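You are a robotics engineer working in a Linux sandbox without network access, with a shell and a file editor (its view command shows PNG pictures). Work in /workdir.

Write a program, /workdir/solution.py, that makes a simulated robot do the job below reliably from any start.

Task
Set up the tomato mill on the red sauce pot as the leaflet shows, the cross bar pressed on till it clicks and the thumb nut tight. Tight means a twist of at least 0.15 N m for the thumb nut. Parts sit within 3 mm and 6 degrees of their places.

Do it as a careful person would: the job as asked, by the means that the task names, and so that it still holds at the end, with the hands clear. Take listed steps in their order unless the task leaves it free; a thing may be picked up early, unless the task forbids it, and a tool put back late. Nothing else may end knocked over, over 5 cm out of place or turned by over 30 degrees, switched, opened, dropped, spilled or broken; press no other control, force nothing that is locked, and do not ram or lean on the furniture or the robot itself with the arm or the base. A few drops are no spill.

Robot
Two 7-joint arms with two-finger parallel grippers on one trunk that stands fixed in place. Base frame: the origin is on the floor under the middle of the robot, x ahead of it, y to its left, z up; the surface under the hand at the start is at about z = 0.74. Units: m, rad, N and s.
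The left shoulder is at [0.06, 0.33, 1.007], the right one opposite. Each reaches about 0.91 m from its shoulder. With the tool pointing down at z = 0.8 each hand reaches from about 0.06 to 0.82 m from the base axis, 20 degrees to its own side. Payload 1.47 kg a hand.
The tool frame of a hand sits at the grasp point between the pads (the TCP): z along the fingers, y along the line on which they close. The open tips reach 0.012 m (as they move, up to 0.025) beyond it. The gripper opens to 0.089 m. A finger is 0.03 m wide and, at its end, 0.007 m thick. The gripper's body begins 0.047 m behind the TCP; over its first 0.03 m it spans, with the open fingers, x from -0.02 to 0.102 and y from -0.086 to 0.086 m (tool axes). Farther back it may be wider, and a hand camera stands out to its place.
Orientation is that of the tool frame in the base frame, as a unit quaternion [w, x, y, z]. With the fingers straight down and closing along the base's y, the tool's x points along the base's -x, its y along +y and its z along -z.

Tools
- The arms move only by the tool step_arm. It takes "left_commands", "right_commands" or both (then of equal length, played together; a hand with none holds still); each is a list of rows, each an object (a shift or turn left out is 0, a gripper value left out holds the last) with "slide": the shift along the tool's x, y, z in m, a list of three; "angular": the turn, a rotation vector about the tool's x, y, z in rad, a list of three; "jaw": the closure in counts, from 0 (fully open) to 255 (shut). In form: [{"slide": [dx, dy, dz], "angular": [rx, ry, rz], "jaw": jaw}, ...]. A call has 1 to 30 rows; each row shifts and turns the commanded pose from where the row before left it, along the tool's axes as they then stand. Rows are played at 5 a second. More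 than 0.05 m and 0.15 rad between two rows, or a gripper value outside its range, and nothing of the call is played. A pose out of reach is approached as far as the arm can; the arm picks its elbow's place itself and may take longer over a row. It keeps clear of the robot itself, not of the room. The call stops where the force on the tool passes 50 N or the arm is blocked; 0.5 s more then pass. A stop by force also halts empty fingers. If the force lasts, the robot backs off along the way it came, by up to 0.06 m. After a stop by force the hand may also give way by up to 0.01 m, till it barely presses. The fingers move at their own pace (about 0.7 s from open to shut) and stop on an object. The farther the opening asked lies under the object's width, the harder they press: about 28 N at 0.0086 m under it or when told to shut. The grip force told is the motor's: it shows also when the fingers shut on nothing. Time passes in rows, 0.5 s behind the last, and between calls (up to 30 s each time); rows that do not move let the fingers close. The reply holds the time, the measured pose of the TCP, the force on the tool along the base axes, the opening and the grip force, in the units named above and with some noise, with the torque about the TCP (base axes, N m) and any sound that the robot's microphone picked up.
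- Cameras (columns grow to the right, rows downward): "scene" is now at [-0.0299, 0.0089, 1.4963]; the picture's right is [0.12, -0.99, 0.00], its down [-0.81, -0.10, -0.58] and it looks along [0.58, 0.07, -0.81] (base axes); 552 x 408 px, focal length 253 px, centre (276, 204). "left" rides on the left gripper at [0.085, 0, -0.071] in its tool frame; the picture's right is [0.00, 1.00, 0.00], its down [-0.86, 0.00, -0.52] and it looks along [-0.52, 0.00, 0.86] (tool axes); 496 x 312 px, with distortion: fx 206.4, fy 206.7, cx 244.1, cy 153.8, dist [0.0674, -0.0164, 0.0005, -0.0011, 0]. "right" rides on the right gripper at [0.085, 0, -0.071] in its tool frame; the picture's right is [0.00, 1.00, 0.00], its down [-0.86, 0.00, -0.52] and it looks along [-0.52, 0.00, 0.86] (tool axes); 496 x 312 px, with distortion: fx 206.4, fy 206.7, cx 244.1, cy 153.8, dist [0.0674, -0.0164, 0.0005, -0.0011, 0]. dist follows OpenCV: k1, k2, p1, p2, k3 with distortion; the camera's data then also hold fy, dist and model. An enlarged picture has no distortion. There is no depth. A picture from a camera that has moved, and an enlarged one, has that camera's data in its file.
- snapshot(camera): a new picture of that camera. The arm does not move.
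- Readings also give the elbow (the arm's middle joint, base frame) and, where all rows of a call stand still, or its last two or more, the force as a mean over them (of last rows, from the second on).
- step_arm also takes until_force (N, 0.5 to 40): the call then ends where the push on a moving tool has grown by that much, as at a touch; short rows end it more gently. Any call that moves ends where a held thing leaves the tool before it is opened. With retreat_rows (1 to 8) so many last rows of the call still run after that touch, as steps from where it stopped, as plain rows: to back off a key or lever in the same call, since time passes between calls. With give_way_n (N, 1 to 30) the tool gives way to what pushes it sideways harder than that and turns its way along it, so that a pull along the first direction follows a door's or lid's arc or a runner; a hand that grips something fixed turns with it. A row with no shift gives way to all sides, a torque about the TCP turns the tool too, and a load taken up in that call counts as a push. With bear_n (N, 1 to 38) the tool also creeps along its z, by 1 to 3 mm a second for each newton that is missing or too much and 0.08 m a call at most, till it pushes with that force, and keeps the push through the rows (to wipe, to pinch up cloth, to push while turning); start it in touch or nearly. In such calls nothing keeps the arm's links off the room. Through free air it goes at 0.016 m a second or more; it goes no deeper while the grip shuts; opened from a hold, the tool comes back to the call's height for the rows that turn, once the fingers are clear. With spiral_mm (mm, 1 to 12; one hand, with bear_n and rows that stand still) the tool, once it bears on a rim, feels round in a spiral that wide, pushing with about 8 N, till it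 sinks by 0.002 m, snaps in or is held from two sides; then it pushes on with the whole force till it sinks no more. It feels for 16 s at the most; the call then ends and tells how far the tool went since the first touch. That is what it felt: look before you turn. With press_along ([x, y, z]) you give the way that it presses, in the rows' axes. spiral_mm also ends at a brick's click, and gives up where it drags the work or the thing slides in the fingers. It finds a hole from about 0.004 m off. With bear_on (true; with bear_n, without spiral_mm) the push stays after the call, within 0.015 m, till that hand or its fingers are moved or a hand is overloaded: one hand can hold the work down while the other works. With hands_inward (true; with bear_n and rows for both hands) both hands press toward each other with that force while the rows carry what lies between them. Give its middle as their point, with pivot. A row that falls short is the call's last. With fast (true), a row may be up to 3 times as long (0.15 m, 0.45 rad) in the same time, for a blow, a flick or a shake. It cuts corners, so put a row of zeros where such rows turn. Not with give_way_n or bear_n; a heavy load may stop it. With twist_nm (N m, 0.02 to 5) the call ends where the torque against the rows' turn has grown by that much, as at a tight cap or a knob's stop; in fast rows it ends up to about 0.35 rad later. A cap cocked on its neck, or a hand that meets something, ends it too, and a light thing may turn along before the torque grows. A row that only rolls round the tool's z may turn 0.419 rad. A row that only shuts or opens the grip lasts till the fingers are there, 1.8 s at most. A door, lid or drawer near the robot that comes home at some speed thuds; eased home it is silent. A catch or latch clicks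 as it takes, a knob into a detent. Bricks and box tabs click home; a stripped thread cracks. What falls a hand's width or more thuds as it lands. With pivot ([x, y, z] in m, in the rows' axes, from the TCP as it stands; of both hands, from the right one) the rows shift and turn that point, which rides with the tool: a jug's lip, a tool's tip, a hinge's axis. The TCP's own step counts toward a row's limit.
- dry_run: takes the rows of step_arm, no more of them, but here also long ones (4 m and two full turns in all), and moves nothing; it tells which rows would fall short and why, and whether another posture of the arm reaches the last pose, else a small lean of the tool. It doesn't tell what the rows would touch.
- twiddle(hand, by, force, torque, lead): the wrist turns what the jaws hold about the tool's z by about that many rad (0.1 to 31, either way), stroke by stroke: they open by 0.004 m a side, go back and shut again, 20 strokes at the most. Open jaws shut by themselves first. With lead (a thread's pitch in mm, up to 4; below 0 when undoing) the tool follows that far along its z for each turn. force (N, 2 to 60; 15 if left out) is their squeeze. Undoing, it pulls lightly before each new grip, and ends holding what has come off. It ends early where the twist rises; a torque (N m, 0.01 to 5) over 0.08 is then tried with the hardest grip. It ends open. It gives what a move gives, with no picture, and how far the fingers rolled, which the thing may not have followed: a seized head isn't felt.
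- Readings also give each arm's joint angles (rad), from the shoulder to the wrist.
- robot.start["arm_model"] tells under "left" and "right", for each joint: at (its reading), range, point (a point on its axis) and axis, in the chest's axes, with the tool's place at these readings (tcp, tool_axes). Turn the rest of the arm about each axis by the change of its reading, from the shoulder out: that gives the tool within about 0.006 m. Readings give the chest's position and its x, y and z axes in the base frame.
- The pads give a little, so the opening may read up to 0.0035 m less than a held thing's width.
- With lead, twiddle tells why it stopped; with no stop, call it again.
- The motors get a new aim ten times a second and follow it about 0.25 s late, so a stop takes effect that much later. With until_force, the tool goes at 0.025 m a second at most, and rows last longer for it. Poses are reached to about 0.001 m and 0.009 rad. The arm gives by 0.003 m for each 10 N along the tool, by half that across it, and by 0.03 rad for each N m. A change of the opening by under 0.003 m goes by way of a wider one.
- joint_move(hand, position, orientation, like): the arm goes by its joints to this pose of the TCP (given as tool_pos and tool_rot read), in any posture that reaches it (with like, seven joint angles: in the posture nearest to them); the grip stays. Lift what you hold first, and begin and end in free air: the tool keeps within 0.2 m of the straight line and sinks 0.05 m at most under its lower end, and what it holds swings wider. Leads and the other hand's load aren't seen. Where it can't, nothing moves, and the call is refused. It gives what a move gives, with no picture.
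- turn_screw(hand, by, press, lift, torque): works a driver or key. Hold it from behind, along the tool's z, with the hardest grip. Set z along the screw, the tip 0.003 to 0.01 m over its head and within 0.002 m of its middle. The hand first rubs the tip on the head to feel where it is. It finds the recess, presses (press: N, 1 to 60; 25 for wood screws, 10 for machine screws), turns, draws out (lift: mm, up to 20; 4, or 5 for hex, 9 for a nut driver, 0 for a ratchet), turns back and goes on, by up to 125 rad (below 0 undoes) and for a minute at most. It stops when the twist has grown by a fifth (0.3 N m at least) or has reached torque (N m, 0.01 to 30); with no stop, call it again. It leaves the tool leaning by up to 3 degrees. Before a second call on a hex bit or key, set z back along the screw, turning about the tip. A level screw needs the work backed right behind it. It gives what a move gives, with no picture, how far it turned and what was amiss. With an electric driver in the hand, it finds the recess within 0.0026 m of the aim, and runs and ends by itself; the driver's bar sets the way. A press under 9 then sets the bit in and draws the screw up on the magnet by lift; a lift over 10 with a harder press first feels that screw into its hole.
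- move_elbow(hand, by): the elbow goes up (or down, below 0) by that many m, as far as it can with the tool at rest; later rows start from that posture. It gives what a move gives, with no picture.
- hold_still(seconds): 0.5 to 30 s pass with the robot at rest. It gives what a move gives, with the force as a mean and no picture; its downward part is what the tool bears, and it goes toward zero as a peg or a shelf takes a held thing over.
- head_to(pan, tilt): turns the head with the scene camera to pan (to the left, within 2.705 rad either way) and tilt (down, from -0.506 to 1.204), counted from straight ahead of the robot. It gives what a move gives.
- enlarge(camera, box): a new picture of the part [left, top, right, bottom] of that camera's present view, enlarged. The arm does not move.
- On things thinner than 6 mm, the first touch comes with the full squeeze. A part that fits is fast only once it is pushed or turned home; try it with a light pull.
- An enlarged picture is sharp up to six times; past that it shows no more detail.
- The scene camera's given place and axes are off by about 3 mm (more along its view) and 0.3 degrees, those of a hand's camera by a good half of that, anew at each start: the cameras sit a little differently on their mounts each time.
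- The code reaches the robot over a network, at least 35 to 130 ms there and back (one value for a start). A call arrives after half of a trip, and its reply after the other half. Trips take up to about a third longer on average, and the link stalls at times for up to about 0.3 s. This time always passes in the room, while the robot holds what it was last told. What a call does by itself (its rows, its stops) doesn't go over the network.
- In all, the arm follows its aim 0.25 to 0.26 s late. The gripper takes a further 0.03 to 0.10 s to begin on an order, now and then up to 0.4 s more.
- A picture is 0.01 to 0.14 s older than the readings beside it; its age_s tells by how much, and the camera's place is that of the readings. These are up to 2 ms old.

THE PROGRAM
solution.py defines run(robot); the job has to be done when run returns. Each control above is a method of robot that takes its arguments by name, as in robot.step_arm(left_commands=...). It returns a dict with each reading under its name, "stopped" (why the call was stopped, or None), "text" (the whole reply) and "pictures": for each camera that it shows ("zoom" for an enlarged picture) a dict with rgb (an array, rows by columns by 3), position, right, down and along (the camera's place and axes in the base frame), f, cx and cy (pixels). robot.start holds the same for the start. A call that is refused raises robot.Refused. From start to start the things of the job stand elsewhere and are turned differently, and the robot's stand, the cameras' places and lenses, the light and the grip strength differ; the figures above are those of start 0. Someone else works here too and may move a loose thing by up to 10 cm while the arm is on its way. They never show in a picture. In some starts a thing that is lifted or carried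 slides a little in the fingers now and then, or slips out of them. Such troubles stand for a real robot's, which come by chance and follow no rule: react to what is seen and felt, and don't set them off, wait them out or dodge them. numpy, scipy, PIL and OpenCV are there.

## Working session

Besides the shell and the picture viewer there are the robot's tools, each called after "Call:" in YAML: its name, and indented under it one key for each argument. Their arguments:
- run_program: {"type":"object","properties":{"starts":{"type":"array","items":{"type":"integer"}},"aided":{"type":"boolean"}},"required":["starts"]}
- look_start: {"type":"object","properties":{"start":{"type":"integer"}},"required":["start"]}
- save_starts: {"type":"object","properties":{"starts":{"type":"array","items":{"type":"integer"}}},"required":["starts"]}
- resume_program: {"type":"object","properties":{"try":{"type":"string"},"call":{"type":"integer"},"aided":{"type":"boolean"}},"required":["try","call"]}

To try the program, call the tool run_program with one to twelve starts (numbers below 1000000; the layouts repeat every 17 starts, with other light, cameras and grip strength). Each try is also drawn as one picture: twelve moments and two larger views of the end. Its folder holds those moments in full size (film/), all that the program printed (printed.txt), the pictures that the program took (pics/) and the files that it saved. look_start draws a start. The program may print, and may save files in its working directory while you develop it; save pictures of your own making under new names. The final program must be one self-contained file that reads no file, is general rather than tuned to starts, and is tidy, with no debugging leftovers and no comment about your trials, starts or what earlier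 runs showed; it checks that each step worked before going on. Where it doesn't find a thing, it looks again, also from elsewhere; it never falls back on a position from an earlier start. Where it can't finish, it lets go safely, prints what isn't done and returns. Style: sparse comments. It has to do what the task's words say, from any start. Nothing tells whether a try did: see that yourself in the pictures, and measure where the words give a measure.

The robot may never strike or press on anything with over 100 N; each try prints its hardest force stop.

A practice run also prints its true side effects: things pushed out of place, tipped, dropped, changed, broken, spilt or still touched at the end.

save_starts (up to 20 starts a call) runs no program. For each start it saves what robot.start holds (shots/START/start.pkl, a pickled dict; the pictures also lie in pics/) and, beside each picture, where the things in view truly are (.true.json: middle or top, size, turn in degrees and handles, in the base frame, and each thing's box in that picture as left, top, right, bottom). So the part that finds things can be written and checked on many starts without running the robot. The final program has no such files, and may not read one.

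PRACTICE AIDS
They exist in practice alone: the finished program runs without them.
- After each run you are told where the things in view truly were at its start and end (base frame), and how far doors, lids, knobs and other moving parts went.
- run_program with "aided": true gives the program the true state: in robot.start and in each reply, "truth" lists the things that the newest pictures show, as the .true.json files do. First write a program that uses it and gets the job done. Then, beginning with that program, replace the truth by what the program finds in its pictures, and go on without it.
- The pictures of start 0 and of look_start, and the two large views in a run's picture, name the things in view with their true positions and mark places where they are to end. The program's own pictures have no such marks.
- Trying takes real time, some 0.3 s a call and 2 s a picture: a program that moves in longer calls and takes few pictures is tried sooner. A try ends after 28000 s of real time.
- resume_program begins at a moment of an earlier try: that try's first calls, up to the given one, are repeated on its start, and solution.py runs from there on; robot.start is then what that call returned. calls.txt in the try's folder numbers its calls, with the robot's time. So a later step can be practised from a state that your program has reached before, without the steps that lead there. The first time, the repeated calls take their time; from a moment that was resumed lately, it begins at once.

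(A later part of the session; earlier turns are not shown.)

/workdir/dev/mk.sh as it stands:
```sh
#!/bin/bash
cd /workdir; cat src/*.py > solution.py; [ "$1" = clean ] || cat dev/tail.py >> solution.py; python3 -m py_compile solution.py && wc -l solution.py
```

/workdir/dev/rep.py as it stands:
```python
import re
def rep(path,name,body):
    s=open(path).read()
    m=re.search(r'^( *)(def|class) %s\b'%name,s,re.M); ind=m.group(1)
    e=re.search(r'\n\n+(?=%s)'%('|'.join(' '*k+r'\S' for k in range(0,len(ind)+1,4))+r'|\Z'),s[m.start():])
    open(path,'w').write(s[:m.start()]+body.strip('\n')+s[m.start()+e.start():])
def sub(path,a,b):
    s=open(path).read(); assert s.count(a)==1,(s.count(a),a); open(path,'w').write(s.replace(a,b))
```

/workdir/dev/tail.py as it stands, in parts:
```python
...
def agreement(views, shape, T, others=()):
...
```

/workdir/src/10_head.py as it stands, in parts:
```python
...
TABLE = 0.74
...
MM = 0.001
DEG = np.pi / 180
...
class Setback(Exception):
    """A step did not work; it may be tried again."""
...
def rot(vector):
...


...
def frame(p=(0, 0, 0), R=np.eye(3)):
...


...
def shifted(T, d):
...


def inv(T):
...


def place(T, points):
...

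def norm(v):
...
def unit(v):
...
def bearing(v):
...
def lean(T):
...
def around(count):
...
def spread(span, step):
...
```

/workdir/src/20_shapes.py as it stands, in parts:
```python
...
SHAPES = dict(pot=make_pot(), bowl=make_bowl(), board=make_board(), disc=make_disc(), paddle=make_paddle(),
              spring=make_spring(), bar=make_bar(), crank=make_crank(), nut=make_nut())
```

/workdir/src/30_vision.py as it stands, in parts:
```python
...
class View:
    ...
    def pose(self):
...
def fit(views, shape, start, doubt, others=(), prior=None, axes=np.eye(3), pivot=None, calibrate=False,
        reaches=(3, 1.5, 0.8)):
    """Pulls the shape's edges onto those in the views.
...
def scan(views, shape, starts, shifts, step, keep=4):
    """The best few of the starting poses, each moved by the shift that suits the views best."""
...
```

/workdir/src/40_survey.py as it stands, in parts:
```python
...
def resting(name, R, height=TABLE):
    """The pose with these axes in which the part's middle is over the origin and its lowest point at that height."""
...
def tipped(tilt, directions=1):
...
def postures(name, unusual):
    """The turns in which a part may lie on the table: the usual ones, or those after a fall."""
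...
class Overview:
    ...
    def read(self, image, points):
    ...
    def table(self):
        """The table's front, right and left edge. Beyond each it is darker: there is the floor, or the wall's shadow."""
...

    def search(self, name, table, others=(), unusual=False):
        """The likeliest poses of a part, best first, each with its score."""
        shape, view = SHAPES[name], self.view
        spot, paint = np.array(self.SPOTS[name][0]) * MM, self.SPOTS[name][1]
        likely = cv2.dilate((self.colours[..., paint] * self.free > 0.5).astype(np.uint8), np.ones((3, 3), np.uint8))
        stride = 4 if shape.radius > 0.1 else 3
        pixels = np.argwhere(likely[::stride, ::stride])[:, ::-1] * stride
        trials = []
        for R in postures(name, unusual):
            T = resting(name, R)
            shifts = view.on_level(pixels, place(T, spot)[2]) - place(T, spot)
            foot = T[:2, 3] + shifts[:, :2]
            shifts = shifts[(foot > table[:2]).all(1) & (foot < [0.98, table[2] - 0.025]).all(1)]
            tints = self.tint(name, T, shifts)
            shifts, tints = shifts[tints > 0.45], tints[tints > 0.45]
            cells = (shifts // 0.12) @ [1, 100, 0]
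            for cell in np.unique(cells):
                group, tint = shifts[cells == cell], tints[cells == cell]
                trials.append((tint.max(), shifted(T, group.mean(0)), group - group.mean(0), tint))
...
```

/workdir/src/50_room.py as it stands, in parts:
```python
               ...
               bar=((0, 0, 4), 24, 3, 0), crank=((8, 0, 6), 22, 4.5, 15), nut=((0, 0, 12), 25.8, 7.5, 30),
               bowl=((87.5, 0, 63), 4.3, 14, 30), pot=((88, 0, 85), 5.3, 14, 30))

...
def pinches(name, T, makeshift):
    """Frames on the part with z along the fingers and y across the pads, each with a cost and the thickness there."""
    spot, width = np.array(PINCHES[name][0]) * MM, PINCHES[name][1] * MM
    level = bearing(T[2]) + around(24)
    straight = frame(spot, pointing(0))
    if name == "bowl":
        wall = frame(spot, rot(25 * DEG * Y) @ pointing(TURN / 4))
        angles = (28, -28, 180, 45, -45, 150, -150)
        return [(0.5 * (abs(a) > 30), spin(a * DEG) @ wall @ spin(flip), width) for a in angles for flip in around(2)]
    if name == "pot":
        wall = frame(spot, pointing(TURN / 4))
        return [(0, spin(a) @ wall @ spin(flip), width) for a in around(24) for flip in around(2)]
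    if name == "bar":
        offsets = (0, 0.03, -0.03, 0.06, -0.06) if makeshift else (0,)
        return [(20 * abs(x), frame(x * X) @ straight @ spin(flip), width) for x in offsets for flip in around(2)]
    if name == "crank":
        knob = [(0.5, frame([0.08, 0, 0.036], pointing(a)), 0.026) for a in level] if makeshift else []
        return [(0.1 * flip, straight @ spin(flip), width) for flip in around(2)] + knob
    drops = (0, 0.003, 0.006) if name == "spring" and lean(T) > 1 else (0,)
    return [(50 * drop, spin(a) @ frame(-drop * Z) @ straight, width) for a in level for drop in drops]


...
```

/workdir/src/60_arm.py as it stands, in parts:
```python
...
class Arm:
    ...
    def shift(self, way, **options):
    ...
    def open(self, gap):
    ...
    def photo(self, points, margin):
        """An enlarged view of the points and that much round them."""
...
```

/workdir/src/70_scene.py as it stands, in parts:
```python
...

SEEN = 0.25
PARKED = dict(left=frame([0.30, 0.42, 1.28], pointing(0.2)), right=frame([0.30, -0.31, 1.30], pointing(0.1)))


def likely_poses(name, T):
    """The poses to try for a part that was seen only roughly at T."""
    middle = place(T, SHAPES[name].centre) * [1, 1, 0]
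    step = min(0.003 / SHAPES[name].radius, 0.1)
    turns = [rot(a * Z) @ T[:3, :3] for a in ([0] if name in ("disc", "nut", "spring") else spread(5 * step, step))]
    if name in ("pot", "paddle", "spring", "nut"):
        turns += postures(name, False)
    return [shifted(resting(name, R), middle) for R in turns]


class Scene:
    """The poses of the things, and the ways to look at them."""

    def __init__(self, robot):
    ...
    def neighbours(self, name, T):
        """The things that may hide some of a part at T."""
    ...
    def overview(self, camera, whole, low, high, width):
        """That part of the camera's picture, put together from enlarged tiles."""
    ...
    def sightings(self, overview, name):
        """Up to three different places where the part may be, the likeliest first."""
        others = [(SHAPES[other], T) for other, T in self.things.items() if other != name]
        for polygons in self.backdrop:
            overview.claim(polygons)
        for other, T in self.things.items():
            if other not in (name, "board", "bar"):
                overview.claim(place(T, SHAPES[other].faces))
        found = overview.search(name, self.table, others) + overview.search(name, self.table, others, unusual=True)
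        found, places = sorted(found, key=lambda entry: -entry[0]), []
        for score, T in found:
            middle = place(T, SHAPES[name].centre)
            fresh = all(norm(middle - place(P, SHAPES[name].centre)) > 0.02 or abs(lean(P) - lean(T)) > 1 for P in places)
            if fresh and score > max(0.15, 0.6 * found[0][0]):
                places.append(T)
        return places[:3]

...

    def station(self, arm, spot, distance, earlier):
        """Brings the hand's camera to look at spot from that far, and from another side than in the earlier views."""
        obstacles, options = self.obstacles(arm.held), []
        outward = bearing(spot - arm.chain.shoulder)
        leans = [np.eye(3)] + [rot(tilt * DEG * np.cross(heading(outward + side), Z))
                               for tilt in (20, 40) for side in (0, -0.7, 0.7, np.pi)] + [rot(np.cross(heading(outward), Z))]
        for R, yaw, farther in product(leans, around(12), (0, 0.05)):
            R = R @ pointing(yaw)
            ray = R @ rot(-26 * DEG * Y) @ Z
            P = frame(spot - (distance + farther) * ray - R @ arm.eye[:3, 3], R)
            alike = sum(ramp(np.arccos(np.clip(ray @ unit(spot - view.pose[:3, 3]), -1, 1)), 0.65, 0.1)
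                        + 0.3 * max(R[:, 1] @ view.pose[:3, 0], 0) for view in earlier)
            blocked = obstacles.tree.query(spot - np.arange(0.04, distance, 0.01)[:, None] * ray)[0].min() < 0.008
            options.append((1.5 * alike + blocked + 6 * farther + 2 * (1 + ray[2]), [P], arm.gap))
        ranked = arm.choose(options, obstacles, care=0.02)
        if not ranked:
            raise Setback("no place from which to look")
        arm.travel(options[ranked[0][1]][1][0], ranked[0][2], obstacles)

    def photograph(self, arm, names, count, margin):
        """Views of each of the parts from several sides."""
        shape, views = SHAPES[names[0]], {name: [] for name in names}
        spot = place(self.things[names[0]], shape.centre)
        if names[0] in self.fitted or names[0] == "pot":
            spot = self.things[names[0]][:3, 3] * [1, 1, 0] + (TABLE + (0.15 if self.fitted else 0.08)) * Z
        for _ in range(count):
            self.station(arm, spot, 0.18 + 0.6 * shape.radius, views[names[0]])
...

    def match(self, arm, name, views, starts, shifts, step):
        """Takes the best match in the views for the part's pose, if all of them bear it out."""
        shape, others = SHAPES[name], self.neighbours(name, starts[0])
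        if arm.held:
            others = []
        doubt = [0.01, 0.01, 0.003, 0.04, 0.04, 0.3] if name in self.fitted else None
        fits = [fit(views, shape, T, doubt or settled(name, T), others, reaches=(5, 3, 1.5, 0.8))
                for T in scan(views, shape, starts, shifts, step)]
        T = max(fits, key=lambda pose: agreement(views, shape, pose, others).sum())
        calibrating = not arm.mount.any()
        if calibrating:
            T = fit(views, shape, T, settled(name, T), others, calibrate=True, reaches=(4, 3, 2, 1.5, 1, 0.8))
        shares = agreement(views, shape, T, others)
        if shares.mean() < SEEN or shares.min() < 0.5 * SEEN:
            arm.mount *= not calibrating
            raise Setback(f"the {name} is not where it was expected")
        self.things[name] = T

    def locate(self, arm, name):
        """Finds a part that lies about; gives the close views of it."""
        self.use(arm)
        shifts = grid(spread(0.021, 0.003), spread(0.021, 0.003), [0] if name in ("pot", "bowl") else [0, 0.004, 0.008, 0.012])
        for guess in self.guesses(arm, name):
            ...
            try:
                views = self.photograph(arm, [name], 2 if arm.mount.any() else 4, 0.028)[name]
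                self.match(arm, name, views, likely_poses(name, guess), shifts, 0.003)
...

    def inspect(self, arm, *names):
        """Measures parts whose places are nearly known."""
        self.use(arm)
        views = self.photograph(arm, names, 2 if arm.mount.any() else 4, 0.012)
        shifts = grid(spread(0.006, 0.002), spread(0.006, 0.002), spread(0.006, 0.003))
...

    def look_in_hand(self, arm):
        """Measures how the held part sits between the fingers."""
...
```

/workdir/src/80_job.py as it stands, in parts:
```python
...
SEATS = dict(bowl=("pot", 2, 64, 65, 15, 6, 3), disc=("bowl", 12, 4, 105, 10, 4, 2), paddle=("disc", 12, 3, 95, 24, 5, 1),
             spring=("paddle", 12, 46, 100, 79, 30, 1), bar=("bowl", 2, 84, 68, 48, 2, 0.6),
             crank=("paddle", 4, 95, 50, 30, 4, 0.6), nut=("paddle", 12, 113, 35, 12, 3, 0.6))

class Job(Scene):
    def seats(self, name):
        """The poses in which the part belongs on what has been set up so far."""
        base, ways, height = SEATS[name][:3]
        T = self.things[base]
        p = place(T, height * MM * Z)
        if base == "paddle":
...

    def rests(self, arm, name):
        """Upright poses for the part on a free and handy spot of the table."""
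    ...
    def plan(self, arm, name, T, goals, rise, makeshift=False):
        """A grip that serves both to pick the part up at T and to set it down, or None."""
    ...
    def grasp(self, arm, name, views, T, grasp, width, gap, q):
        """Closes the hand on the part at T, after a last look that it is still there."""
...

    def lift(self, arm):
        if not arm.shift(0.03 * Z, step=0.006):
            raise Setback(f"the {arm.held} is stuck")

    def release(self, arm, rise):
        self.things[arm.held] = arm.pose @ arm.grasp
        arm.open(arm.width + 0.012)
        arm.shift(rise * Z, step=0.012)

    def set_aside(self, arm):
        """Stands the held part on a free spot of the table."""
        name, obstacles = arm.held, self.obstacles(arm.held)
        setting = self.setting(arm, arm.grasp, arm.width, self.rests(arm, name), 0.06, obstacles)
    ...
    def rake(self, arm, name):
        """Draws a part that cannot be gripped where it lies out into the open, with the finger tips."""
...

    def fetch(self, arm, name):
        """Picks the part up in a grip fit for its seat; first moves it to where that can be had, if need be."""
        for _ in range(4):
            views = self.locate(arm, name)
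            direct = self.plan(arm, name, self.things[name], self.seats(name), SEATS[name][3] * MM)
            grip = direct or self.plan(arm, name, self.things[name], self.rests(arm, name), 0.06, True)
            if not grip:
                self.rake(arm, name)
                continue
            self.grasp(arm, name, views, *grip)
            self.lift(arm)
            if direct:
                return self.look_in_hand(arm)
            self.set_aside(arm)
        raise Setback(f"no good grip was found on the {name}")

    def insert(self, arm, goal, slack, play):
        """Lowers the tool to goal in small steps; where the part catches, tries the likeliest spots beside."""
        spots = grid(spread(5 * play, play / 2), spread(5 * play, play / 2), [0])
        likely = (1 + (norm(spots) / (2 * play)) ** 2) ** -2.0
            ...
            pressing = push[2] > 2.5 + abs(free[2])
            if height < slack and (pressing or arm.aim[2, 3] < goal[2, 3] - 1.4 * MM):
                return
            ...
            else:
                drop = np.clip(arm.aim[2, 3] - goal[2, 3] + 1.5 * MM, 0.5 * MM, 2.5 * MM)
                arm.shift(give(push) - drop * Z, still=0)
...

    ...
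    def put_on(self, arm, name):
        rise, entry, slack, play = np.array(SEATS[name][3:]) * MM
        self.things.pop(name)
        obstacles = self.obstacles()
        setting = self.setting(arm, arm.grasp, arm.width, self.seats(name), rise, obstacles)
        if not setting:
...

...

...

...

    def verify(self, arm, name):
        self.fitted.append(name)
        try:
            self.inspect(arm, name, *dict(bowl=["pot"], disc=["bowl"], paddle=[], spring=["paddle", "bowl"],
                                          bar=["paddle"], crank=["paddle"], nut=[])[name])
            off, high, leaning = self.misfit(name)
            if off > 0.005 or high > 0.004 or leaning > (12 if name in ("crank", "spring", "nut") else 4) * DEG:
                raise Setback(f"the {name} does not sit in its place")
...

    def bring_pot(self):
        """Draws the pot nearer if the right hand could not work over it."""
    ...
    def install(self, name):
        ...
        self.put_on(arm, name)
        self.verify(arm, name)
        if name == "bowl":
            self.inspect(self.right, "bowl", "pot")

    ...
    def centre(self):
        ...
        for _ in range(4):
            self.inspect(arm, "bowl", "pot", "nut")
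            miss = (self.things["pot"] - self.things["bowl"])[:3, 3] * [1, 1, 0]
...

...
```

```bash
cd /workdir; cat > /tmp/e1.py <<'E'
exec(open('/workdir/dev/rep.py').read())
S,R,A,C,J=['/workdir/src/%s.py'%n for n in ('40_survey','50_room','60_arm','70_scene','80_job')]
rep(S,'settled','''
def aloft(name, T):
    """Whether a part at T is up on the pot or the mill, not down on the table."""
    return place(T, SHAPES[name].hull)[:, 2].min() > TABLE + 0.04


def settled(name, T):
    """How freely a part that lies at T may be shifted and turned by a fit."""
    if aloft(name, T):
        return [0.01, 0.01, 0.004, 0.05, 0.05, 0.3]
    if name in ("pot", "bowl", "board"):
        return [0.01, 0.01, 0.0002, 0.002, 0.002, 0.2]
    tilt = 0.1 if name == "paddle" or lean(T) > 0.3 else 0.02
    return [0.01, 0.01, 0.003, tilt, tilt, 0.5]
''')
sub(S,'def search(self, name, table, others=(), unusual=False):','def search(self, name, table, others=(), unusual=False, height=TABLE):')
sub(S,'T = resting(name, R)\n','T = resting(name, R, height)\n')
sub(R,'pot=((88, 0, 85), 5.3, 14, 30)','pot=((88, 0, 95), 5.3, 14, 30)')
sub(R,'for a in around(24) for flip in around(2)]','for a in around(24) if abs(np.sin(a)) > 0.6 for flip in around(2)]')
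rep(C,'likely_poses','''
def likely_poses(name, T):
    """The poses to try for a part that was seen only roughly at T."""
    centre = SHAPES[name].centre
    step = min(0.003 / SHAPES[name].radius, 0.1)
    turns = [rot(a * Z) @ T[:3, :3] for a in ([0] if name in ("disc", "nut", "spring") else spread(5 * step, step))]
    if aloft(name, T):
        turns += [R @ T[:3, :3] for tilt in (6, 14, 25) for R in tipped(tilt, 8)]
        return [frame(place(T, centre) - R @ centre, R) for R in turns]
    if name in ("pot", "paddle", "spring", "nut"):
        turns += postures(name, False)
    return [shifted(resting(name, R), place(T, centre) * [1, 1, 0]) for R in turns]
''')
sub(C,'''        found = overview.search(name, self.table, others) + overview.search(name, self.table, others, unusual=True)
''','''        height = TABLE + HOOKED * (name in self.fitted)
        found = [entry for unusual in (False, True) for entry in overview.search(name, self.table, others, unusual, height)]
''')
sub(C,'SEEN = 0.25\n','SEEN = 0.25\nHOOKED = 0.064\n')
sub(C,'def station(self, arm, spot, distance, earlier):','def station(self, arm, spot, distance, earlier, slant=0.0):')
sub(C,'options.append((1.5 * alike + blocked + 6 * farther + 2 * (1 + ray[2]), [P], arm.gap))','options.append((1.5 * alike + blocked + 6 * farther + (2 + 4 * slant) * abs(np.cos(slant) + ray[2]), [P], arm.gap))')
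rep(C,'photograph','''
    def photograph(self, arm, names, margin):
        """Views of each of the parts from several sides; more of them while the camera has yet to be calibrated."""
        shape, T, views = SHAPES[names[0]], self.things[names[0]], {name: [] for name in names}
        spot = place(T, shape.centre)
        if aloft(names[0], T):
            spot = T[:3, 3] * [1, 1, 0] + (TABLE + 0.15) * Z
        slant = 55 * DEG if names[0] == "pot" and self.fitted else 0
        for _ in range(3 if slant else 2 if arm.mount.any() else 4):
            self.station(arm, spot, 0.18 + 0.6 * shape.radius, views[names[0]], slant)
            for name in names:
                views[name].append(arm.photo(place(self.things[name], SHAPES[name].hull), margin))
        return views
''')
rep(C,'match','''
    def match(self, arm, name, views, starts, shifts, step):
        """Takes the best match in the views for the part's pose, if all of them bear it out."""
        shape, others = SHAPES[name], self.neighbours(name, starts[0])
        fits = [fit(views, shape, T, settled(name, T), others, reaches=(5, 3, 1.5, 0.8))
                for T in scan(views, shape, starts, shifts, step)]
        T = max(fits, key=lambda pose: agreement(views, shape, pose, others).sum())
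        calibrating = not arm.mount.any()
        if calibrating:
            level = frame([*T[:2, 3], TABLE + HOOKED * aloft(name, T)], rot(bearing(T[:, 0]) * Z))
            T = fit(views, shape, level, [0.01, 0.01, 0.0003, 0.003, 0.003, 0.2], others, calibrate=True,
                    reaches=(4, 3, 2, 1.5, 1, 0.8))
        shares = agreement(views, shape, T, others)
        if shares.mean() < SEEN or shares.min() < 0.5 * SEEN:
            arm.mount *= not calibrating
            raise Setback(f"the {name} is not where it was expected")
        self.things[name] = T
''')
sub(C,'self.photograph(arm, [name], 2 if arm.mount.any() else 4, 0.028)','self.photograph(arm, [name], 0.028)')
sub(C,'self.photograph(arm, names, 2 if arm.mount.any() else 4, 0.012)','self.photograph(arm, names, 0.012)')
sub(C,'[0] if name in ("pot", "bowl") else [0, 0.004, 0.008, 0.012])','[0] if name == "pot" else [0, 0.004, 0.008, 0.012])')

rep(J,'release','''
    def release(self, arm, rise):
        """Lets go, and draws the fingers up along their own faces."""
        self.things[arm.held] = arm.pose @ arm.grasp
        arm.open(arm.width + 0.012)
        across = arm.pose[:3, 1]
        arm.shift(rise * unit(Z - across[2] * across), step=0.012)
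''')
rep(J,'fetch','''
    def fetch(self, arm, name):
        """Picks the part up in a grip fit for its seat; first moves it to where that can be had, if need be."""
        for _ in range(4):
            views = self.locate(arm, name)
            if self.seated(name):
                return
            direct = self.plan(arm, name, self.things[name], self.seats(name), SEATS[name][3] * MM)
            grip = direct or self.plan(arm, name, self.things[name], self.rests(arm, name), 0.06, True)
            if not grip:
                self.rake(arm, name)
                continue
            self.grasp(arm, name, views, *grip)
            self.lift(arm)
            if direct:
                return self.look_in_hand(arm)
            self.set_aside(arm)
        raise Setback(f"no good grip was found on the {name}")
''')
rep(J,'lift','''
    def lift(self, arm):
        clear = SEATS[arm.held][3] * MM if aloft(arm.held, self.things[arm.held]) else 0.03
        if not arm.shift(clear * Z, step=0.006):
            raise Setback(f"the {arm.held} is stuck")
''')
sub(J,'arm.aim[2, 3] < goal[2, 3] - 1.4 * MM','arm.aim[2, 3] < goal[2, 3] - 3.9 * MM')
sub(J,'np.clip(arm.aim[2, 3] - goal[2, 3] + 1.5 * MM, 0.5 * MM, 2.5 * MM)','np.clip(arm.aim[2, 3] - goal[2, 3] + 0.5 * MM, 1.4 * MM, 2.5 * MM)')
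rep(J,'misfit','''
    def seated(self, name):
        T, seat = self.things[name], self.seats(name)[0]
        leaning = (12 if name in ("crank", "spring", "nut") else 4) * DEG
        return norm((T - seat)[:2, 3]) < 0.0055 and -0.008 < T[2, 3] - seat[2, 3] < 0.004 and lean(T) < leaning
''')
rep(J,'verify','''
    def verify(self, arm, name):
        """Looks that the part sits well, and measures anew what the next part goes onto."""
        self.inspect(arm, name, *dict(disc=["bowl"], spring=["paddle", "bowl"], bar=["paddle"], crank=["paddle"]).get(name, []))
        if not self.seated(name):
            raise Setback(f"the {name} does not sit in its place")
''')
rep(J,'install','''
    def find_mill(self):
        """Finds the bowl on the pot; the pot and what has been fitted are where it has taken them."""
        before = self.things["bowl"]
        carried = {name: self.things.pop(name) for name in ["pot"] + self.fitted[1:]}
        try:
            self.locate(self.right, "bowl")
        finally:
            move = self.things.setdefault("bowl", before) @ inv(before)
            self.things.update({name: move @ T for name, T in carried.items()})
        self.inspect(self.right, self.fitted[-1], *{"paddle"} & set(self.fitted[:-1]))

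    def install(self, name):
        arm = self.left if name == "bowl" else self.right
        if not arm.mount.any():
            self.locate(arm, "bowl")
        if name == "bowl" and not ("bowl" in self.things and aloft(name, self.things[name])):
            self.bring_pot()
        elif self.unsure:
            self.find_mill()
        self.unsure = False
        self.fetch(arm, name)
        if arm.held:
            self.put_on(arm, name)
            self.verify(arm, name)
        self.fitted.append(name)
''')
sub(J,'''        self.things.pop(name)
        obstacles = self.obstacles()
''','''        self.things.pop(name)
        obstacles, self.unsure = self.obstacles(), name != "bowl"
''')
sub(J,'''class Job(Scene):
''','''class Job(Scene):
    """The steps of the job. unsure is set while the mill may have been shifted unseen."""

    unsure = False

''')
sub(J,'''            self.verify(arm, name)
        self.fitted''','''            self.verify(arm, name)
        self.unsure = False
        self.fitted''')
sub(J,'self.inspect(arm, "bowl", "pot", "nut")','self.inspect(arm, "pot", "bowl", "nut")')
E
python3 /tmp/e1.py; dev/mk.sh; export OMP_NUM_THREADS=1 OPENBLAS_NUM_THREADS=1; ls /tmp/things*.pkl | wc -l; python3 dev/t_plan.py 1 2 3 5 12 | cut -c1-230
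```

```text
1717 solution.py
17
L1 pot [-60. -30.] | bow t25/25 c0.1 | dis t0/0 c0.4 | pad t15/15 c0.1 | spr t15/15 c0.5 (7s) | bar t0/0 c0.1 | cra t0/0 c0.1 | nut t30/30 c0.1 | post 120 q7 0.0
L2 pot [-30. -10.] | bow t25/25 c0.1 | dis t15/15 c0.2 | pad t15/15 c0.1 | spr t15/15 c0.6 (4s) | bar t0/0 c0.1 | cra t0/0 c0.1 | nut t0/0 c0.1 | post 120 q7 -0.0
L3 pot [-20. -10.] | bow t25/25 c0.0 | dis t0/0 c0.4 | pad t0/0 c0.1 | spr t15/15 c0.5 (7s) | bar relay(t15->[ 0.47 -0.37]) t0/0 c0.1 | cra t15/15 c0.1 | nut t15/15 c0.1 | post 120 q7 0.0
L5 pot [-50. -10.] | bow t25/25 c0.1 | dis t0/0 c0.4 | pad t9/0 c0.1 | spr t30/30 c0.3 (4s) | bar relay(t0->[ 0.56 -0.32]) tnan/0 c0.1 | cra t0/0 c0.1 | nut t0/0 c0.1 | post 120 q7 -0.0
L12 pot [-140.  -40.] | bow t25/25 c0.1 | dis t0/0 c0.4 | pad t28/45 c0.1 | spr t45/45 c0.6 | bar t0/0 c0.1 | cra t0/0 c0.1 | nut t15/15 c0.1 | post 120 q7 -0.0/workdir/dev/t_plan.py:16: RuntimeWarning: invalid value encountered in arccos
  out+=' t%.0f/%.0f c%.1f'%(np.arccos(-P[2,2])/DEG,np.arccos(np.clip(-Q[2,2],-1,1))/DEG,st[0]); j.things[n]=st[1]; j.fitted.append(n)
```

Call:
run_program:
  starts: [36,50,51]
  aided: true

```text
start 36: the program ran to its end; ended at 329 s after 207 calls; force stops 0; side effects: none; picture: runs/026_start36/film.png
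truly, at the start (base frame, m): sauce pot middle [0.61, 0.08, 0.79], turned 0.0 degrees; mill bowl middle [0.629, 0.387, 0.788], turned -48.0 degrees; sieve disc middle [0.551, -0.104, 0.751], turned 21.0 degrees; mill paddle middle [0.654, -0.38, 0.8], turned -128.0 degrees; coil spring middle [0.781, -0.213, 0.757], turned -88.0 degrees; mill crank middle [0.5, -0.256, 0.765], turned 111.0 degrees; cross bar middle [0.49, -0.361, 0.744], turned 0.0 degrees; thumb nut middle [0.585, -0.257, 0.75], turned 55.0 degrees; drying board middle [0.685, -0.185, 0.754], turned -90.0 degrees
truly, at the end (base frame, m): sauce pot middle [0.53, 0.13, 0.79], turned -1.0 degrees; mill bowl middle [0.476, 0.125, 0.852], turned 90.0 degrees; sieve disc middle [0.551, -0.104, 0.751], turned 21.0 degrees; mill paddle middle [0.654, -0.38, 0.8], turned -128.0 degrees; coil spring middle [0.781, -0.213, 0.757], turned -88.0 degrees; mill crank middle [0.5, -0.256, 0.765], turned 111.0 degrees; cross bar middle [0.49, -0.361, 0.744], turned 0.0 degrees; thumb nut middle [0.585, -0.257, 0.75], turned 55.0 degrees
('Not done:', 'fit the bowl, fit the dis

start 50: the program ran to its end; ended at 1026 s after 608 calls; force stops 0; side effects: none; picture: runs/026_start50/film.png
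truly, at the start (base frame, m): sauce pot middle [0.533, 0.078, 0.79], turned -4.0 degrees; mill bowl middle [0.533, 0.378, 0.788], turned -72.0 degrees; sieve disc middle [0.438, -0.149, 0.751], turned 51.0 degrees; mill paddle middle [0.714, -0.351, 0.801], turned -6.0 degrees; coil spring middle [0.495, -0.42, 0.765], turned 32.0 degrees; mill crank middle [0.411, -0.292, 0.765], turned -136.0 degrees; cross bar middle [0.436, -0.408, 0.744], turned -14.0 degrees; thumb nut middle [0.639, -0.481, 0.75], turned 21.0 degrees; tomato mill leaflet middle [0.861, 0.075, 0.873], turned -90.0 degrees
truly, at the end (base frame, m): sauce pot middle [0.533, 0.078, 0.79], turned -4.0 degrees; mill bowl middle [0.477, 0.082, 0.852], turned 85.0 degrees; sieve disc middle [0.53, 0.076, 0.819], turned 60.0 degrees; mill paddle middle [0.529, 0.078, 0.872], turned -47.0 degrees; coil spring middle [0.529, 0.078, 0.871], turned -13.0 degrees; mill crank middle [0.497, 0.105, 0.93], turned 140.0 degrees; cross bar middle [0.529, 0.077, 0.892], turned 85.0 degrees; thumb nut middle [0.528, 0.079, 0.928], turned -111.0 degrees; drying board middle [0.654, -0.25, 0.754], turned -101.0 degrees; tomato mill leaflet middle [0.861, 0.075, 0.873], turned -90.0 degrees
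('Not done:', 'centre the mill')

start 51: the program ran to its end; ended at 832 s after 467 calls; force stops 0; side effects: none; picture: runs/026_start51/film.png
truly, at the start (base frame, m): sauce pot middle [0.592, 0.063, 0.79], turned -6.0 degrees; mill bowl middle [0.451, 0.38, 0.788], turned 61.0 degrees; sieve disc middle [0.363, -0.13, 0.751], turned 104.0 degrees; mill paddle middle [0.557, -0.391, 0.8], turned 154.0 degrees; coil spring middle [0.693, -0.247, 0.757], turned 87.0 degrees; mill crank middle [0.332, -0.242, 0.765], turned -6.0 degrees; cross bar middle [0.402, -0.346, 0.744], turned 26.0 degrees; thumb nut middle [0.55, -0.226, 0.75], turned 13.0 degrees; drying board middle [0.635, -0.185, 0.754], turned -90.0 degrees
truly, at the end (base frame, m): sauce pot middle [0.592, 0.063, 0.79], turned -6.0 degrees; mill bowl middle [0.535, 0.073, 0.852], turned 82.0 degrees; sieve disc middle [0.587, 0.066, 0.819], turned 94.0 degrees; mill paddle middle [0.587, 0.066, 0.871], turned -50.0 degrees; coil spring middle [0.587, 0.067, 0.871], turned 175.0 degrees; mill crank middle [0.556, 0.094, 0.931], turned 137.0 degrees; cross bar middle [0.587, 0.065, 0.892], turned 81.0 degrees; thumb nut middle [0.586, 0.066, 0.928], turned 13.0 degrees; drying board middle [0.635, -0.185, 0.754], turned -90.0 degrees
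('Not done:', 'centre the mill')
```

```bash
cd /workdir; grep -v '^    #' runs/026_start51/log.txt | cut -c1-200 | sed -n '10,200p' | grep -v '^      '
```

```text
9 -- install bowl call 11
44 MATCH#0 bowl ok [0.79 0.64 0.71 0.63] (497.0,356.5,740.7) y151.0 l0.2 ERR(0.4,1.7,0.7) dy-0.0 tilt0 cpu5 [ 1.1 -1.5  3.3 -0.3 -1.4  1.1]
44 -- bring_pot call 19
55 MATCH#1 pot ok [0.6  0.56] (592.4,64.5,740.1) y172.5 l0.1 ERR(0.8,1.3,0.1) dy-1.5 tilt0 cpu2 
62 MATCH#2 bowl ok [0.81 0.78] (496.8,356.3,740.2) y151.0 l0.3 ERR(0.2,1.6,0.2) dy-0.0 tilt0 cpu3 
62 PLAN bowl  tilt 25 pitch 25 yaw 33 gap 18 q [-0.53 -0.12  0.    2.5   0.61  0.84 -0.38] cpu0
75 GRASP#3 bowl ok [0.81 0.79 0.62] (496.8,356.4,740.3) y151.0 l0.3 ERR(0.1,1.6,0.3) dy-0.0 tilt0 gap 4.4
77 HAND#4 bowl ok [0.24, 0.5, 0.45, 0.39] d [0.1 0.  4.6] [ 1.8  0.1 -1.5] (499.2,358.1,762.1) y152.8 l2.1 ERR(1.9,-2.3,4.3) dy-0.2 tilt3 cpu1
77 -- put_on bowl call 35
82 BASE#5 pot ok [0.5] (592.5,63.5,740.3) y172.6 l0.0 ERR(0.8,0.3,0.3) dy-1.4 tilt0 gap 4.4
82 HAND#6 bowl ok [0.46, 0.44, 0.35, 0.46] d [ 0.1  0.1 -0. ] [0.  0.4 0.1] (592.7,65.2,868.3) y172.7 l0.3 ERR(4.2,-1.6,0.3) dy-0.3 tilt1 cpu2
88 HAND#7 bowl ok [0.47, 0.42, 0.46, 0.46] d [0.3 0.  0. ] [ 0.1  0.  -0.3] (593.0,66.0,817.3) y172.9 l0.3 ERR(3.5,-1.9,1.2) dy-0.1 tilt1 cpu3
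91 -- insert call 43
111 MATCH#8 bowl ok [0.82 0.73] (589.4,64.5,806.3) y171.8 l0.4 ERR(1.7,0.9,2.1) dy-0.2 tilt0 cpu1 
111 -- install disc call 60
129 MATCH#9 bowl ok [0.86 0.68 0.72 0.73] (588.7,63.8,804.4) y171.7 l0.1 ERR(1.1,0.0,0.5) dy-0.3 tilt0 cpu9 [-0.2 -1.6  3.6  0.1 -1.2  1.1]
144 MATCH#10 disc ok [0.5  0.46] (363.6,-130.0,740.2) y-4.5 l0.4 ERR(0.6,-0.1,-0.2) dy0.0 tilt0 cpu0 
144 PLAN disc  tilt 0 pitch 0 yaw -163 gap 28 q [ 0.58 -0.13  0.    2.6   0.01  0.68 -2.87] cpu1
154 GRASP#11 disc ok [0.6  0.61 0.68] (363.8,-129.8,739.0) y0.6 l0.6 ERR(0.9,0.3,-1.6) dy0.0 tilt0 gap 14.0
156 HAND#12 disc ok [0.8, 0.81, 0.81, 0.81] d [-0.1  0.4  1.3] [-0.1 -0.5 -0. ] (363.5,-128.9,767.5) y0.6 l0.1 ERR(0.5,1.1,-2.6) dy0.0 tilt0 cpu0
156 -- put_on disc call 81
160 BASE#13 bowl ok [0.69] (588.0,63.7,804.2) y171.7 l0.2 ERR(0.4,-0.0,0.3) dy-0.3 tilt0 gap 14.0
160 HAND#14 disc ok [0.68, 0.68, 0.68, 0.68] d [ 0.1 -0.4  0.1] [ 0.3 -0.2  0. ] (589.0,64.1,913.6) y-8.3 l0.2 ERR(1.0,1.1,-2.6) dy0.0 tilt0 cpu1
166 HAND#15 disc ok [0.69, 0.7, 0.7, 0.7] d [-0.   0.5  0.1] [-0.2 -0.1 -0. ] (588.9,63.9,818.9) y-8.3 l0.2 ERR(0.9,0.9,-2.3) dy0.0 tilt0 cpu1
168 -- insert call 89
184 MATCH#16 disc ok [0.64 0.67] (588.9,65.0,807.4) y-11.8 l1.1 ERR(0.1,0.1,-1.7) dy0.0 tilt0 cpu1 
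184 MATCH#17 bowl ok [0.73 0.74] (588.4,63.8,804.3) y171.8 l0.2 ERR(0.9,0.2,0.6) dy-0.2 tilt0 cpu1 
184 -- install paddle call 105
184 POSTURE [-0.32 -0.07  0.35  2.31 -0.37  0.7   0.3 ] [-0.113, -0.061, 0.147, 2.306, -0.4, 0.7, 0.321]
193 MATCH#18 paddle ok [0.53 0.69] (557.2,-391.4,738.2) y154.8 l0.0 ERR(0.2,-0.4,-1.8) dy0.8 tilt0 cpu4 
193 PLAN paddle  tilt 15 pitch 15 yaw 82 gap 24 q [ 0.02  0.2   0.    1.99 -0.31  1.01 -1.25] cpu1
210 GRASP#19 paddle ok [0.54 0.65 0.57] (557.4,-391.6,738.5) y155.2 l0.1 ERR(0.3,-0.5,-1.5) dy1.2 tilt0 gap 10.1
212 HAND#20 paddle ok [0.59, 0.65, 0.65, 0.65] d [-0.8  0.4  1.9] [ 0.1 -0.1 -0. ] (556.3,-392.4,767.6) y155.2 l0.1 ERR(0.3,-2.3,-2.4) dy0.2 tilt0 cpu0
212 -- put_on paddle call 117
216 BASE#21 bowl ok [0.56] (588.1,64.2,804.7) y171.7 l0.2 ERR(0.5,0.5,0.8) dy-0.3 tilt0 gap 10.1
216 HAND#22 paddle ok [0.52, 0.54, 0.54, 0.55] d [ 0.4 -0.5  0.2] [ 0.   0.3 -0. ] (588.2,66.6,905.2) y-131.6 l0.4 ERR(1.4,-0.7,-2.9) dy0.4 tilt0 cpu1
222 HAND#23 paddle ok [0.64, 0.65, 0.64, 0.64] d [-0.3  0.4 -0.1] [-0.1 -0.3 -0. ] (589.8,65.2,834.9) y-131.8 l0.4 ERR(1.7,-0.2,-2.2) dy0.2 tilt0 cpu1
223 -- insert call 125
245 MATCH#24 paddle ok [0.69 0.71] (588.0,65.5,810.0) y-131.7 l0.2 ERR(0.1,0.3,-1.0) dy0.3 tilt0 cpu1 
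245 -- install spring call 147
251 MATCH#25 spring ok [0.55 0.63] (694.6,-249.7,739.4) y-18.4 l0.1 ERR(1.7,-2.7,-0.8) dy0.0 tilt0 cpu2 
251 PLAN spring  tilt 15 pitch 15 yaw -179 gap 31 q [ 0.14  0.47  0.    1.85 -0.06  0.57 -2.96] cpu4
266 GRASP#26 spring ok [0.54 0.63 0.42] (694.7,-249.4,739.5) y-17.6 l0.3 ERR(1.8,-2.5,-0.7) dy0.0 tilt0 gap 17.3
268 HAND#27 spring ok [0.7, 0.49, 0.7, 0.6] d [0.5 0.6 0.7] [-0.2 -0.9  0.1] (694.2,-249.0,766.6) y-17.7 l1.1 ERR(1.0,0.9,-1.7) dy0.0 tilt0 cpu1
268 -- put_on spring call 159
271 BASE#28 bowl ok [0.48] (588.3,64.1,805.2) y171.8 l0.3 ERR(0.6,0.5,1.2) dy-0.2 tilt0 gap 17.3
271 HAND#29 spring ok [0.73, 0.53, 0.73, 0.48] d [0.3 0.2 0.1] [-0.   0.4  0. ] (588.5,63.7,955.0) y-11.8 l0.6 ERR(1.8,0.8,-2.3) dy0.0 tilt1 cpu1
275 HAND#30 spring ok [0.69, 0.48, 0.69, 0.57] d [-0.3 -0.2 -0. ] [ 0.1 -0.3 -0.1] (588.2,64.9,934.8) y-11.7 l0.4 ERR(1.2,1.0,-1.4) dy0.0 tilt1 cpu1
277 -- insert call 166
314 MATCH#31 spring ok [0.7  0.67] (588.3,64.5,852.9) y-13.3 l0.5 ERR(0.3,-0.6,-1.4) dy0.0 tilt0 cpu1 
314 MATCH#32 paddle ok [0.64 0.71] (588.0,65.5,809.6) y-131.8 l0.2 ERR(-0.0,0.3,-1.5) dy0.2 tilt0 cpu1 
314 MATCH#33 bowl ok [0.7  0.75] (588.6,63.7,804.3) y171.9 l0.4 ERR(1.0,0.2,0.3) dy-0.1 tilt0 cpu1 
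314 -- install bar call 212
324 MATCH#34 bar ok [0.85 0.87] (402.5,-346.8,739.0) y26.3 l0.5 ERR(0.5,-0.7,-1.3) dy0.3 tilt0 cpu1 
324 PLAN bar  tilt 0 pitch 0 yaw 26 gap 38 q [-0.04 -0.2   0.    2.68 -0.01  0.66 -0.49] cpu0
334 GRASP#35 bar ok [0.85 0.86 0.8 ] (402.3,-346.7,739.2) y26.2 l0.4 ERR(0.3,-0.7,-1.3) dy0.2 tilt0 gap 24.0
336 HAND#36 bar ok [0.67, 0.85, 0.86, 0.84] d [-2.   0.2  3.1] [-0.  -0.3 -0.1] (401.2,-347.0,765.7) y26.3 l0.6 ERR(-1.8,-0.9,-4.3) dy0.3 tilt0 cpu0
336 -- put_on bar call 224
339 BASE#37 bowl ok [0.64] (588.6,63.2,804.4) y171.8 l0.4 ERR(1.0,-0.3,0.4) dy-0.2 tilt0 gap 24.0
339 HAND#38 bar ok [0.81, 0.83, 0.83, 0.82] d [-0.2  0.2 -0.5] [-0.1 -0.1  0.1] (588.0,65.0,956.1) y81.8 l0.1 ERR(-0.1,-2.0,-3.1) dy-0.2 tilt1 cpu1
343 HAND#39 bar ok [0.83, 0.83, 0.83, 0.83] d [-0.1 -0.3  0.1] [ 0.1  0.1 -0.1] (587.1,66.2,936.2) y81.9 l0.2 ERR(0.1,-1.8,-2.2) dy-0.1 tilt1 cpu1
345 -- insert call 231
371 -- click call 262
390 MATCH#40 bar ok [0.76 0.68] (589.2,64.1,889.2) y81.4 l0.6 ERR(0.2,-0.8,-0.0) dy-0.6 tilt0 cpu1 
390 MATCH#41 paddle ok [0.64 0.64] (588.6,67.1,810.6) y-131.3 l0.8 ERR(0.7,0.2,0.4) dy0.7 tilt1 cpu1 
390 -- install crank call 281
403 MATCH#42 crank ok [0.45 0.71] (290.4,-236.4,738.6) y-6.6 l0.5 ERR(-1.0,1.2,-1.6) dy-0.6 tilt0 cpu1 
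403 PLAN crank  NONE cpu0
403 PLAN crank makeshift tilt 1 pitch 0 yaw -105 gap 40 q [-0.07 -0.38  0.35  2.72  0.19  0.79  1.95] cpu1
413 GRASP#43 crank ok [0.47 0.64 0.52] (290.8,-236.4,739.2) y-6.7 l0.7 ERR(-0.6,1.2,-0.9) dy-0.7 tilt0 gap 25.4
415 -- set_aside call 292
431 MATCH#44 crank ok [0.61 0.79] (380.2,-168.2,738.8) y0.7 l0.9 ERR(-0.1,-1.1,-1.4) dy0.7 tilt0 cpu1 
431 PLAN crank  tilt 1 pitch 0 yaw 1 gap 36 q [ 0.46 -0.13  0.    2.61 -0.02  0.65  0.47] cpu0
440 GRASP#45 crank ok [0.6  0.79 0.69] (380.1,-168.1,738.7) y0.5 l0.6 ERR(-0.1,-1.0,-1.5) dy0.5 tilt0 gap 21.9
442 HAND#46 crank ok [0.47, 0.75, 0.75, 0.5] d [-1.6  0.4  2.6] [ 0.1 -0.8  0.3] (379.0,-167.1,767.6) y0.2 l0.2 ERR(-1.9,-0.4,-2.7) dy-0.8 tilt0 cpu0
442 -- put_on crank call 308
447 BASE#47 bowl ok [0.53] (588.2,64.3,803.8) y171.8 l0.3 ERR(-0.4,-1.3,-0.1) dy-0.2 tilt0 gap 21.9
447 HAND#48 crank ok [0.64, 0.67, 0.68, 0.66] d [-0.3  0.1 -0.3] [0.  0.  0.1] (588.0,65.7,955.5) y48.4 l0.2 ERR(-1.2,-1.4,-3.5) dy-0.6 tilt0 cpu0
450 HAND#49 crank ok [0.69, 0.7, 0.71, 0.7] d [-0. -0.  0.] [-0.2 -0.2 -0.4] (588.7,64.8,935.4) y49.3 l0.2 ERR(-0.4,-1.2,-2.9) dy0.3 tilt0 cpu1
452 -- insert call 316
479 MATCH#50 crank ok [0.37 0.77] (587.5,66.2,905.5) y49.1 l6.4 ERR(-0.1,-0.3,-1.7) dy0.1 tilt6 cpu0 
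479 MATCH#51 paddle ok [0.34 0.85] (587.6,66.9,808.1) y-130.9 l0.6 ERR(0.2,1.0,-3.0) dy0.1 tilt0 cpu1 
479 -- install nut call 347
485 MATCH#52 nut ok [0.67 0.7 ] (550.5,-226.6,740.3) y-9.0 l0.1 ERR(0.5,-0.6,0.3) dy0.0 tilt0 cpu1 
485 PLAN nut  tilt 0 pitch 0 yaw 28 gap 40 q [ 0.21  0.27  0.    2.09  0.    0.78 -0.28] cpu1
495 GRASP#53 nut ok [0.66 0.7  0.59] (550.6,-226.5,740.4) y-9.7 l0.7 ERR(0.6,-0.6,0.3) dy0.0 tilt0 gap 25.1
497 HAND#54 nut ok [0.56, 0.58, 0.57, 0.59] d [1.2 0.5 0.9] [-0.  -0.2 -0. ] (552.4,-225.6,769.8) y-9.7 l0.8 ERR(0.5,0.3,-0.3) dy0.0 tilt0 cpu0
497 -- put_on nut call 359
500 BASE#55 bowl ok [0.52] (588.5,65.4,804.0) y172.1 l0.3 ERR(0.0,-0.2,0.2) dy0.1 tilt0 gap 25.1
500 HAND#56 nut ok [0.59, 0.59, 0.61, 0.59] d [-0.  -0.  -0.3] [-0.  -0.4  0. ] (589.1,67.5,956.3) y19.0 l0.6 ERR(1.2,0.5,-0.8) dy0.0 tilt1 cpu0
504 HAND#57 nut ok [0.59, 0.59, 0.59, 0.59] d [ 0.2 -0.1  0.2] [-0.   0.3  0. ] (587.9,66.6,933.0) y19.0 l0.5 ERR(0.9,0.5,-0.1) dy0.0 tilt1 cpu0
505 -- insert call 367
521 MATCH#58 nut ok [0.62 0.49] (589.9,65.8,923.6) y19.2 l1.2 ERR(0.1,-0.1,-0.5) dy0.0 tilt1 cpu0 
521 -- tighten call 381
751 MATCH#59 crank ok [0.67 0.6 ] (588.0,66.2,903.8) y137.6 l1.1 ERR(1.6,0.2,-2.6) dy0.6 tilt1 cpu0 
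751 MATCH#60 nut ok [0.39 0.62] (585.4,65.9,917.7) y-8.1 l1.1 ERR(-0.5,0.0,-0.4) dy0.0 tilt1 cpu0 
751 -- centre call 402
764 MATCH#61 pot ok [0.47 0.33 0.27] (591.9,64.4,740.2) y172.4 l0.1 ERR(0.3,1.2,0.1) dy-1.6 tilt0 cpu1 [-0.2 -1.6  3.6  0.1 -1.2  1.1]
764 MATCH#62 bowl ok [0.68 0.58 0.6 ] (586.7,65.8,803.9) y171.8 l0.3 ERR(0.3,-0.1,-0.1) dy-0.2 tilt0 cpu2 [-0.2 -1.6  3.6  0.1 -1.2  1.1]
764 MATCH#63 nut FAIL [0.64 0.58 0.  ] (585.7,66.2,916.6) y-8.7 l0.4 ERR(-0.3,0.1,-1.4) dy0.0 tilt1 cpu0 [-0.2 -1.6  3.6  0.1 -1.2  1.1]
764 >>> setback: the nut is not where it was expected
764 -- back_off call 414
769 -- centre call 415
780 MATCH#64 pot ok [0.39 0.34 0.33] (592.2,63.7,740.2) y171.8 l0.1 ERR(0.7,0.4,0.1) dy-2.2 tilt0 cpu1 [-0.2 -1.6  3.6  0.1 -1.2  1.1]
780 MATCH#65 bowl ok [0.56 0.6  0.58] (587.3,65.3,804.2) y171.5 l0.1 ERR(0.8,-0.5,0.3) dy-0.5 tilt0 cpu1 [-0.2 -1.6  3.6  0.1 -1.2  1.1]
780 MATCH#66 nut FAIL [0.66 0.56 0.  ] (585.7,66.7,917.1) y-6.3 l3.3 ERR(0.2,0.8,-1.3) dy0.0 tilt1 cpu0 [-0.2 -1.6  3.6  0.1 -1.2  1.1]
780 >>> setback: the nut is not where it was expected
780 -- back_off call 427
785 -- centre call 428
795 MATCH#67 pot ok [0.31 0.36 0.33] (592.6,63.9,740.2) y171.9 l0.1 ERR(1.0,0.6,0.1) dy-2.1 tilt0 cpu1 [-0.2 -1.6  3.6  0.1 -1.2  1.1]
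795 MATCH#68 bowl ok [0.57 0.57 0.6 ] (587.1,65.4,804.1) y171.6 l0.2 ERR(0.7,-0.5,0.2) dy-0.4 tilt0 cpu1 [-0.2 -1.6  3.6  0.1 -1.2  1.1]
795 MATCH#69 nut FAIL [0.62 0.64 0.  ] (585.6,66.4,916.9) y-12.1 l1.6 ERR(-0.3,0.6,-1.3) dy0.0 tilt1 cpu0 [-0.2 -1.6  3.6  0.1 -1.2  1.1]
795 >>> setback: the nut is not where it was expected
795 -- back_off call 440
800 -- centre call 441
811 MATCH#70 pot ok [0.48 0.37 0.34] (591.6,64.0,740.2) y171.6 l0.1 ERR(0.0,0.8,0.1) dy-2.4 tilt0 cpu1 [-0.2 -1.6  3.6  0.1 -1.2  1.1]
811 MATCH#71 bowl ok [0.65 0.57 0.61] (586.7,65.7,804.0) y171.7 l0.3 ERR(0.3,-0.2,-0.0) dy-0.3 tilt0 cpu1 [-0.2 -1.6  3.6  0.1 -1.2  1.1]
811 MATCH#72 nut FAIL [0.61 0.54 0.  ] (585.6,66.2,916.6) y-7.8 l0.2 ERR(-0.4,0.2,-1.4) dy0.0 tilt1 cpu0 [-0.2 -1.6  3.6  0.1 -1.2  1.1]
811 >>> setback: the nut is not where it was expected
811 -- back_off call 453
816 -- centre call 454
826 MATCH#73 pot ok [0.41 0.37 0.35] (591.9,63.6,740.2) y171.2 l0.1 ERR(0.3,0.3,0.1) dy-2.8 tilt0 cpu1 [-0.2 -1.6  3.6  0.1 -1.2  1.1]
826 MATCH#74 bowl ok [0.58 0.59 0.62] (586.8,65.3,804.1) y171.6 l0.1 ERR(0.3,-0.6,0.2) dy-0.4 tilt0 cpu1 [-0.2 -1.6  3.6  0.1 -1.2  1.1]
826 MATCH#75 nut FAIL [0.62 0.61 0.  ] (585.1,66.2,916.9) y-3.6 l1.1 ERR(-1.0,0.3,-1.2) dy0.0 tilt1 cpu0 [-0.2 -1.6  3.6  0.1 -1.2  1.1]
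826 >>> setback: the nut is not where it was expected
826 -- back_off call 466
832 >>> Not done: centre the mill
832 END cpu 128 
```

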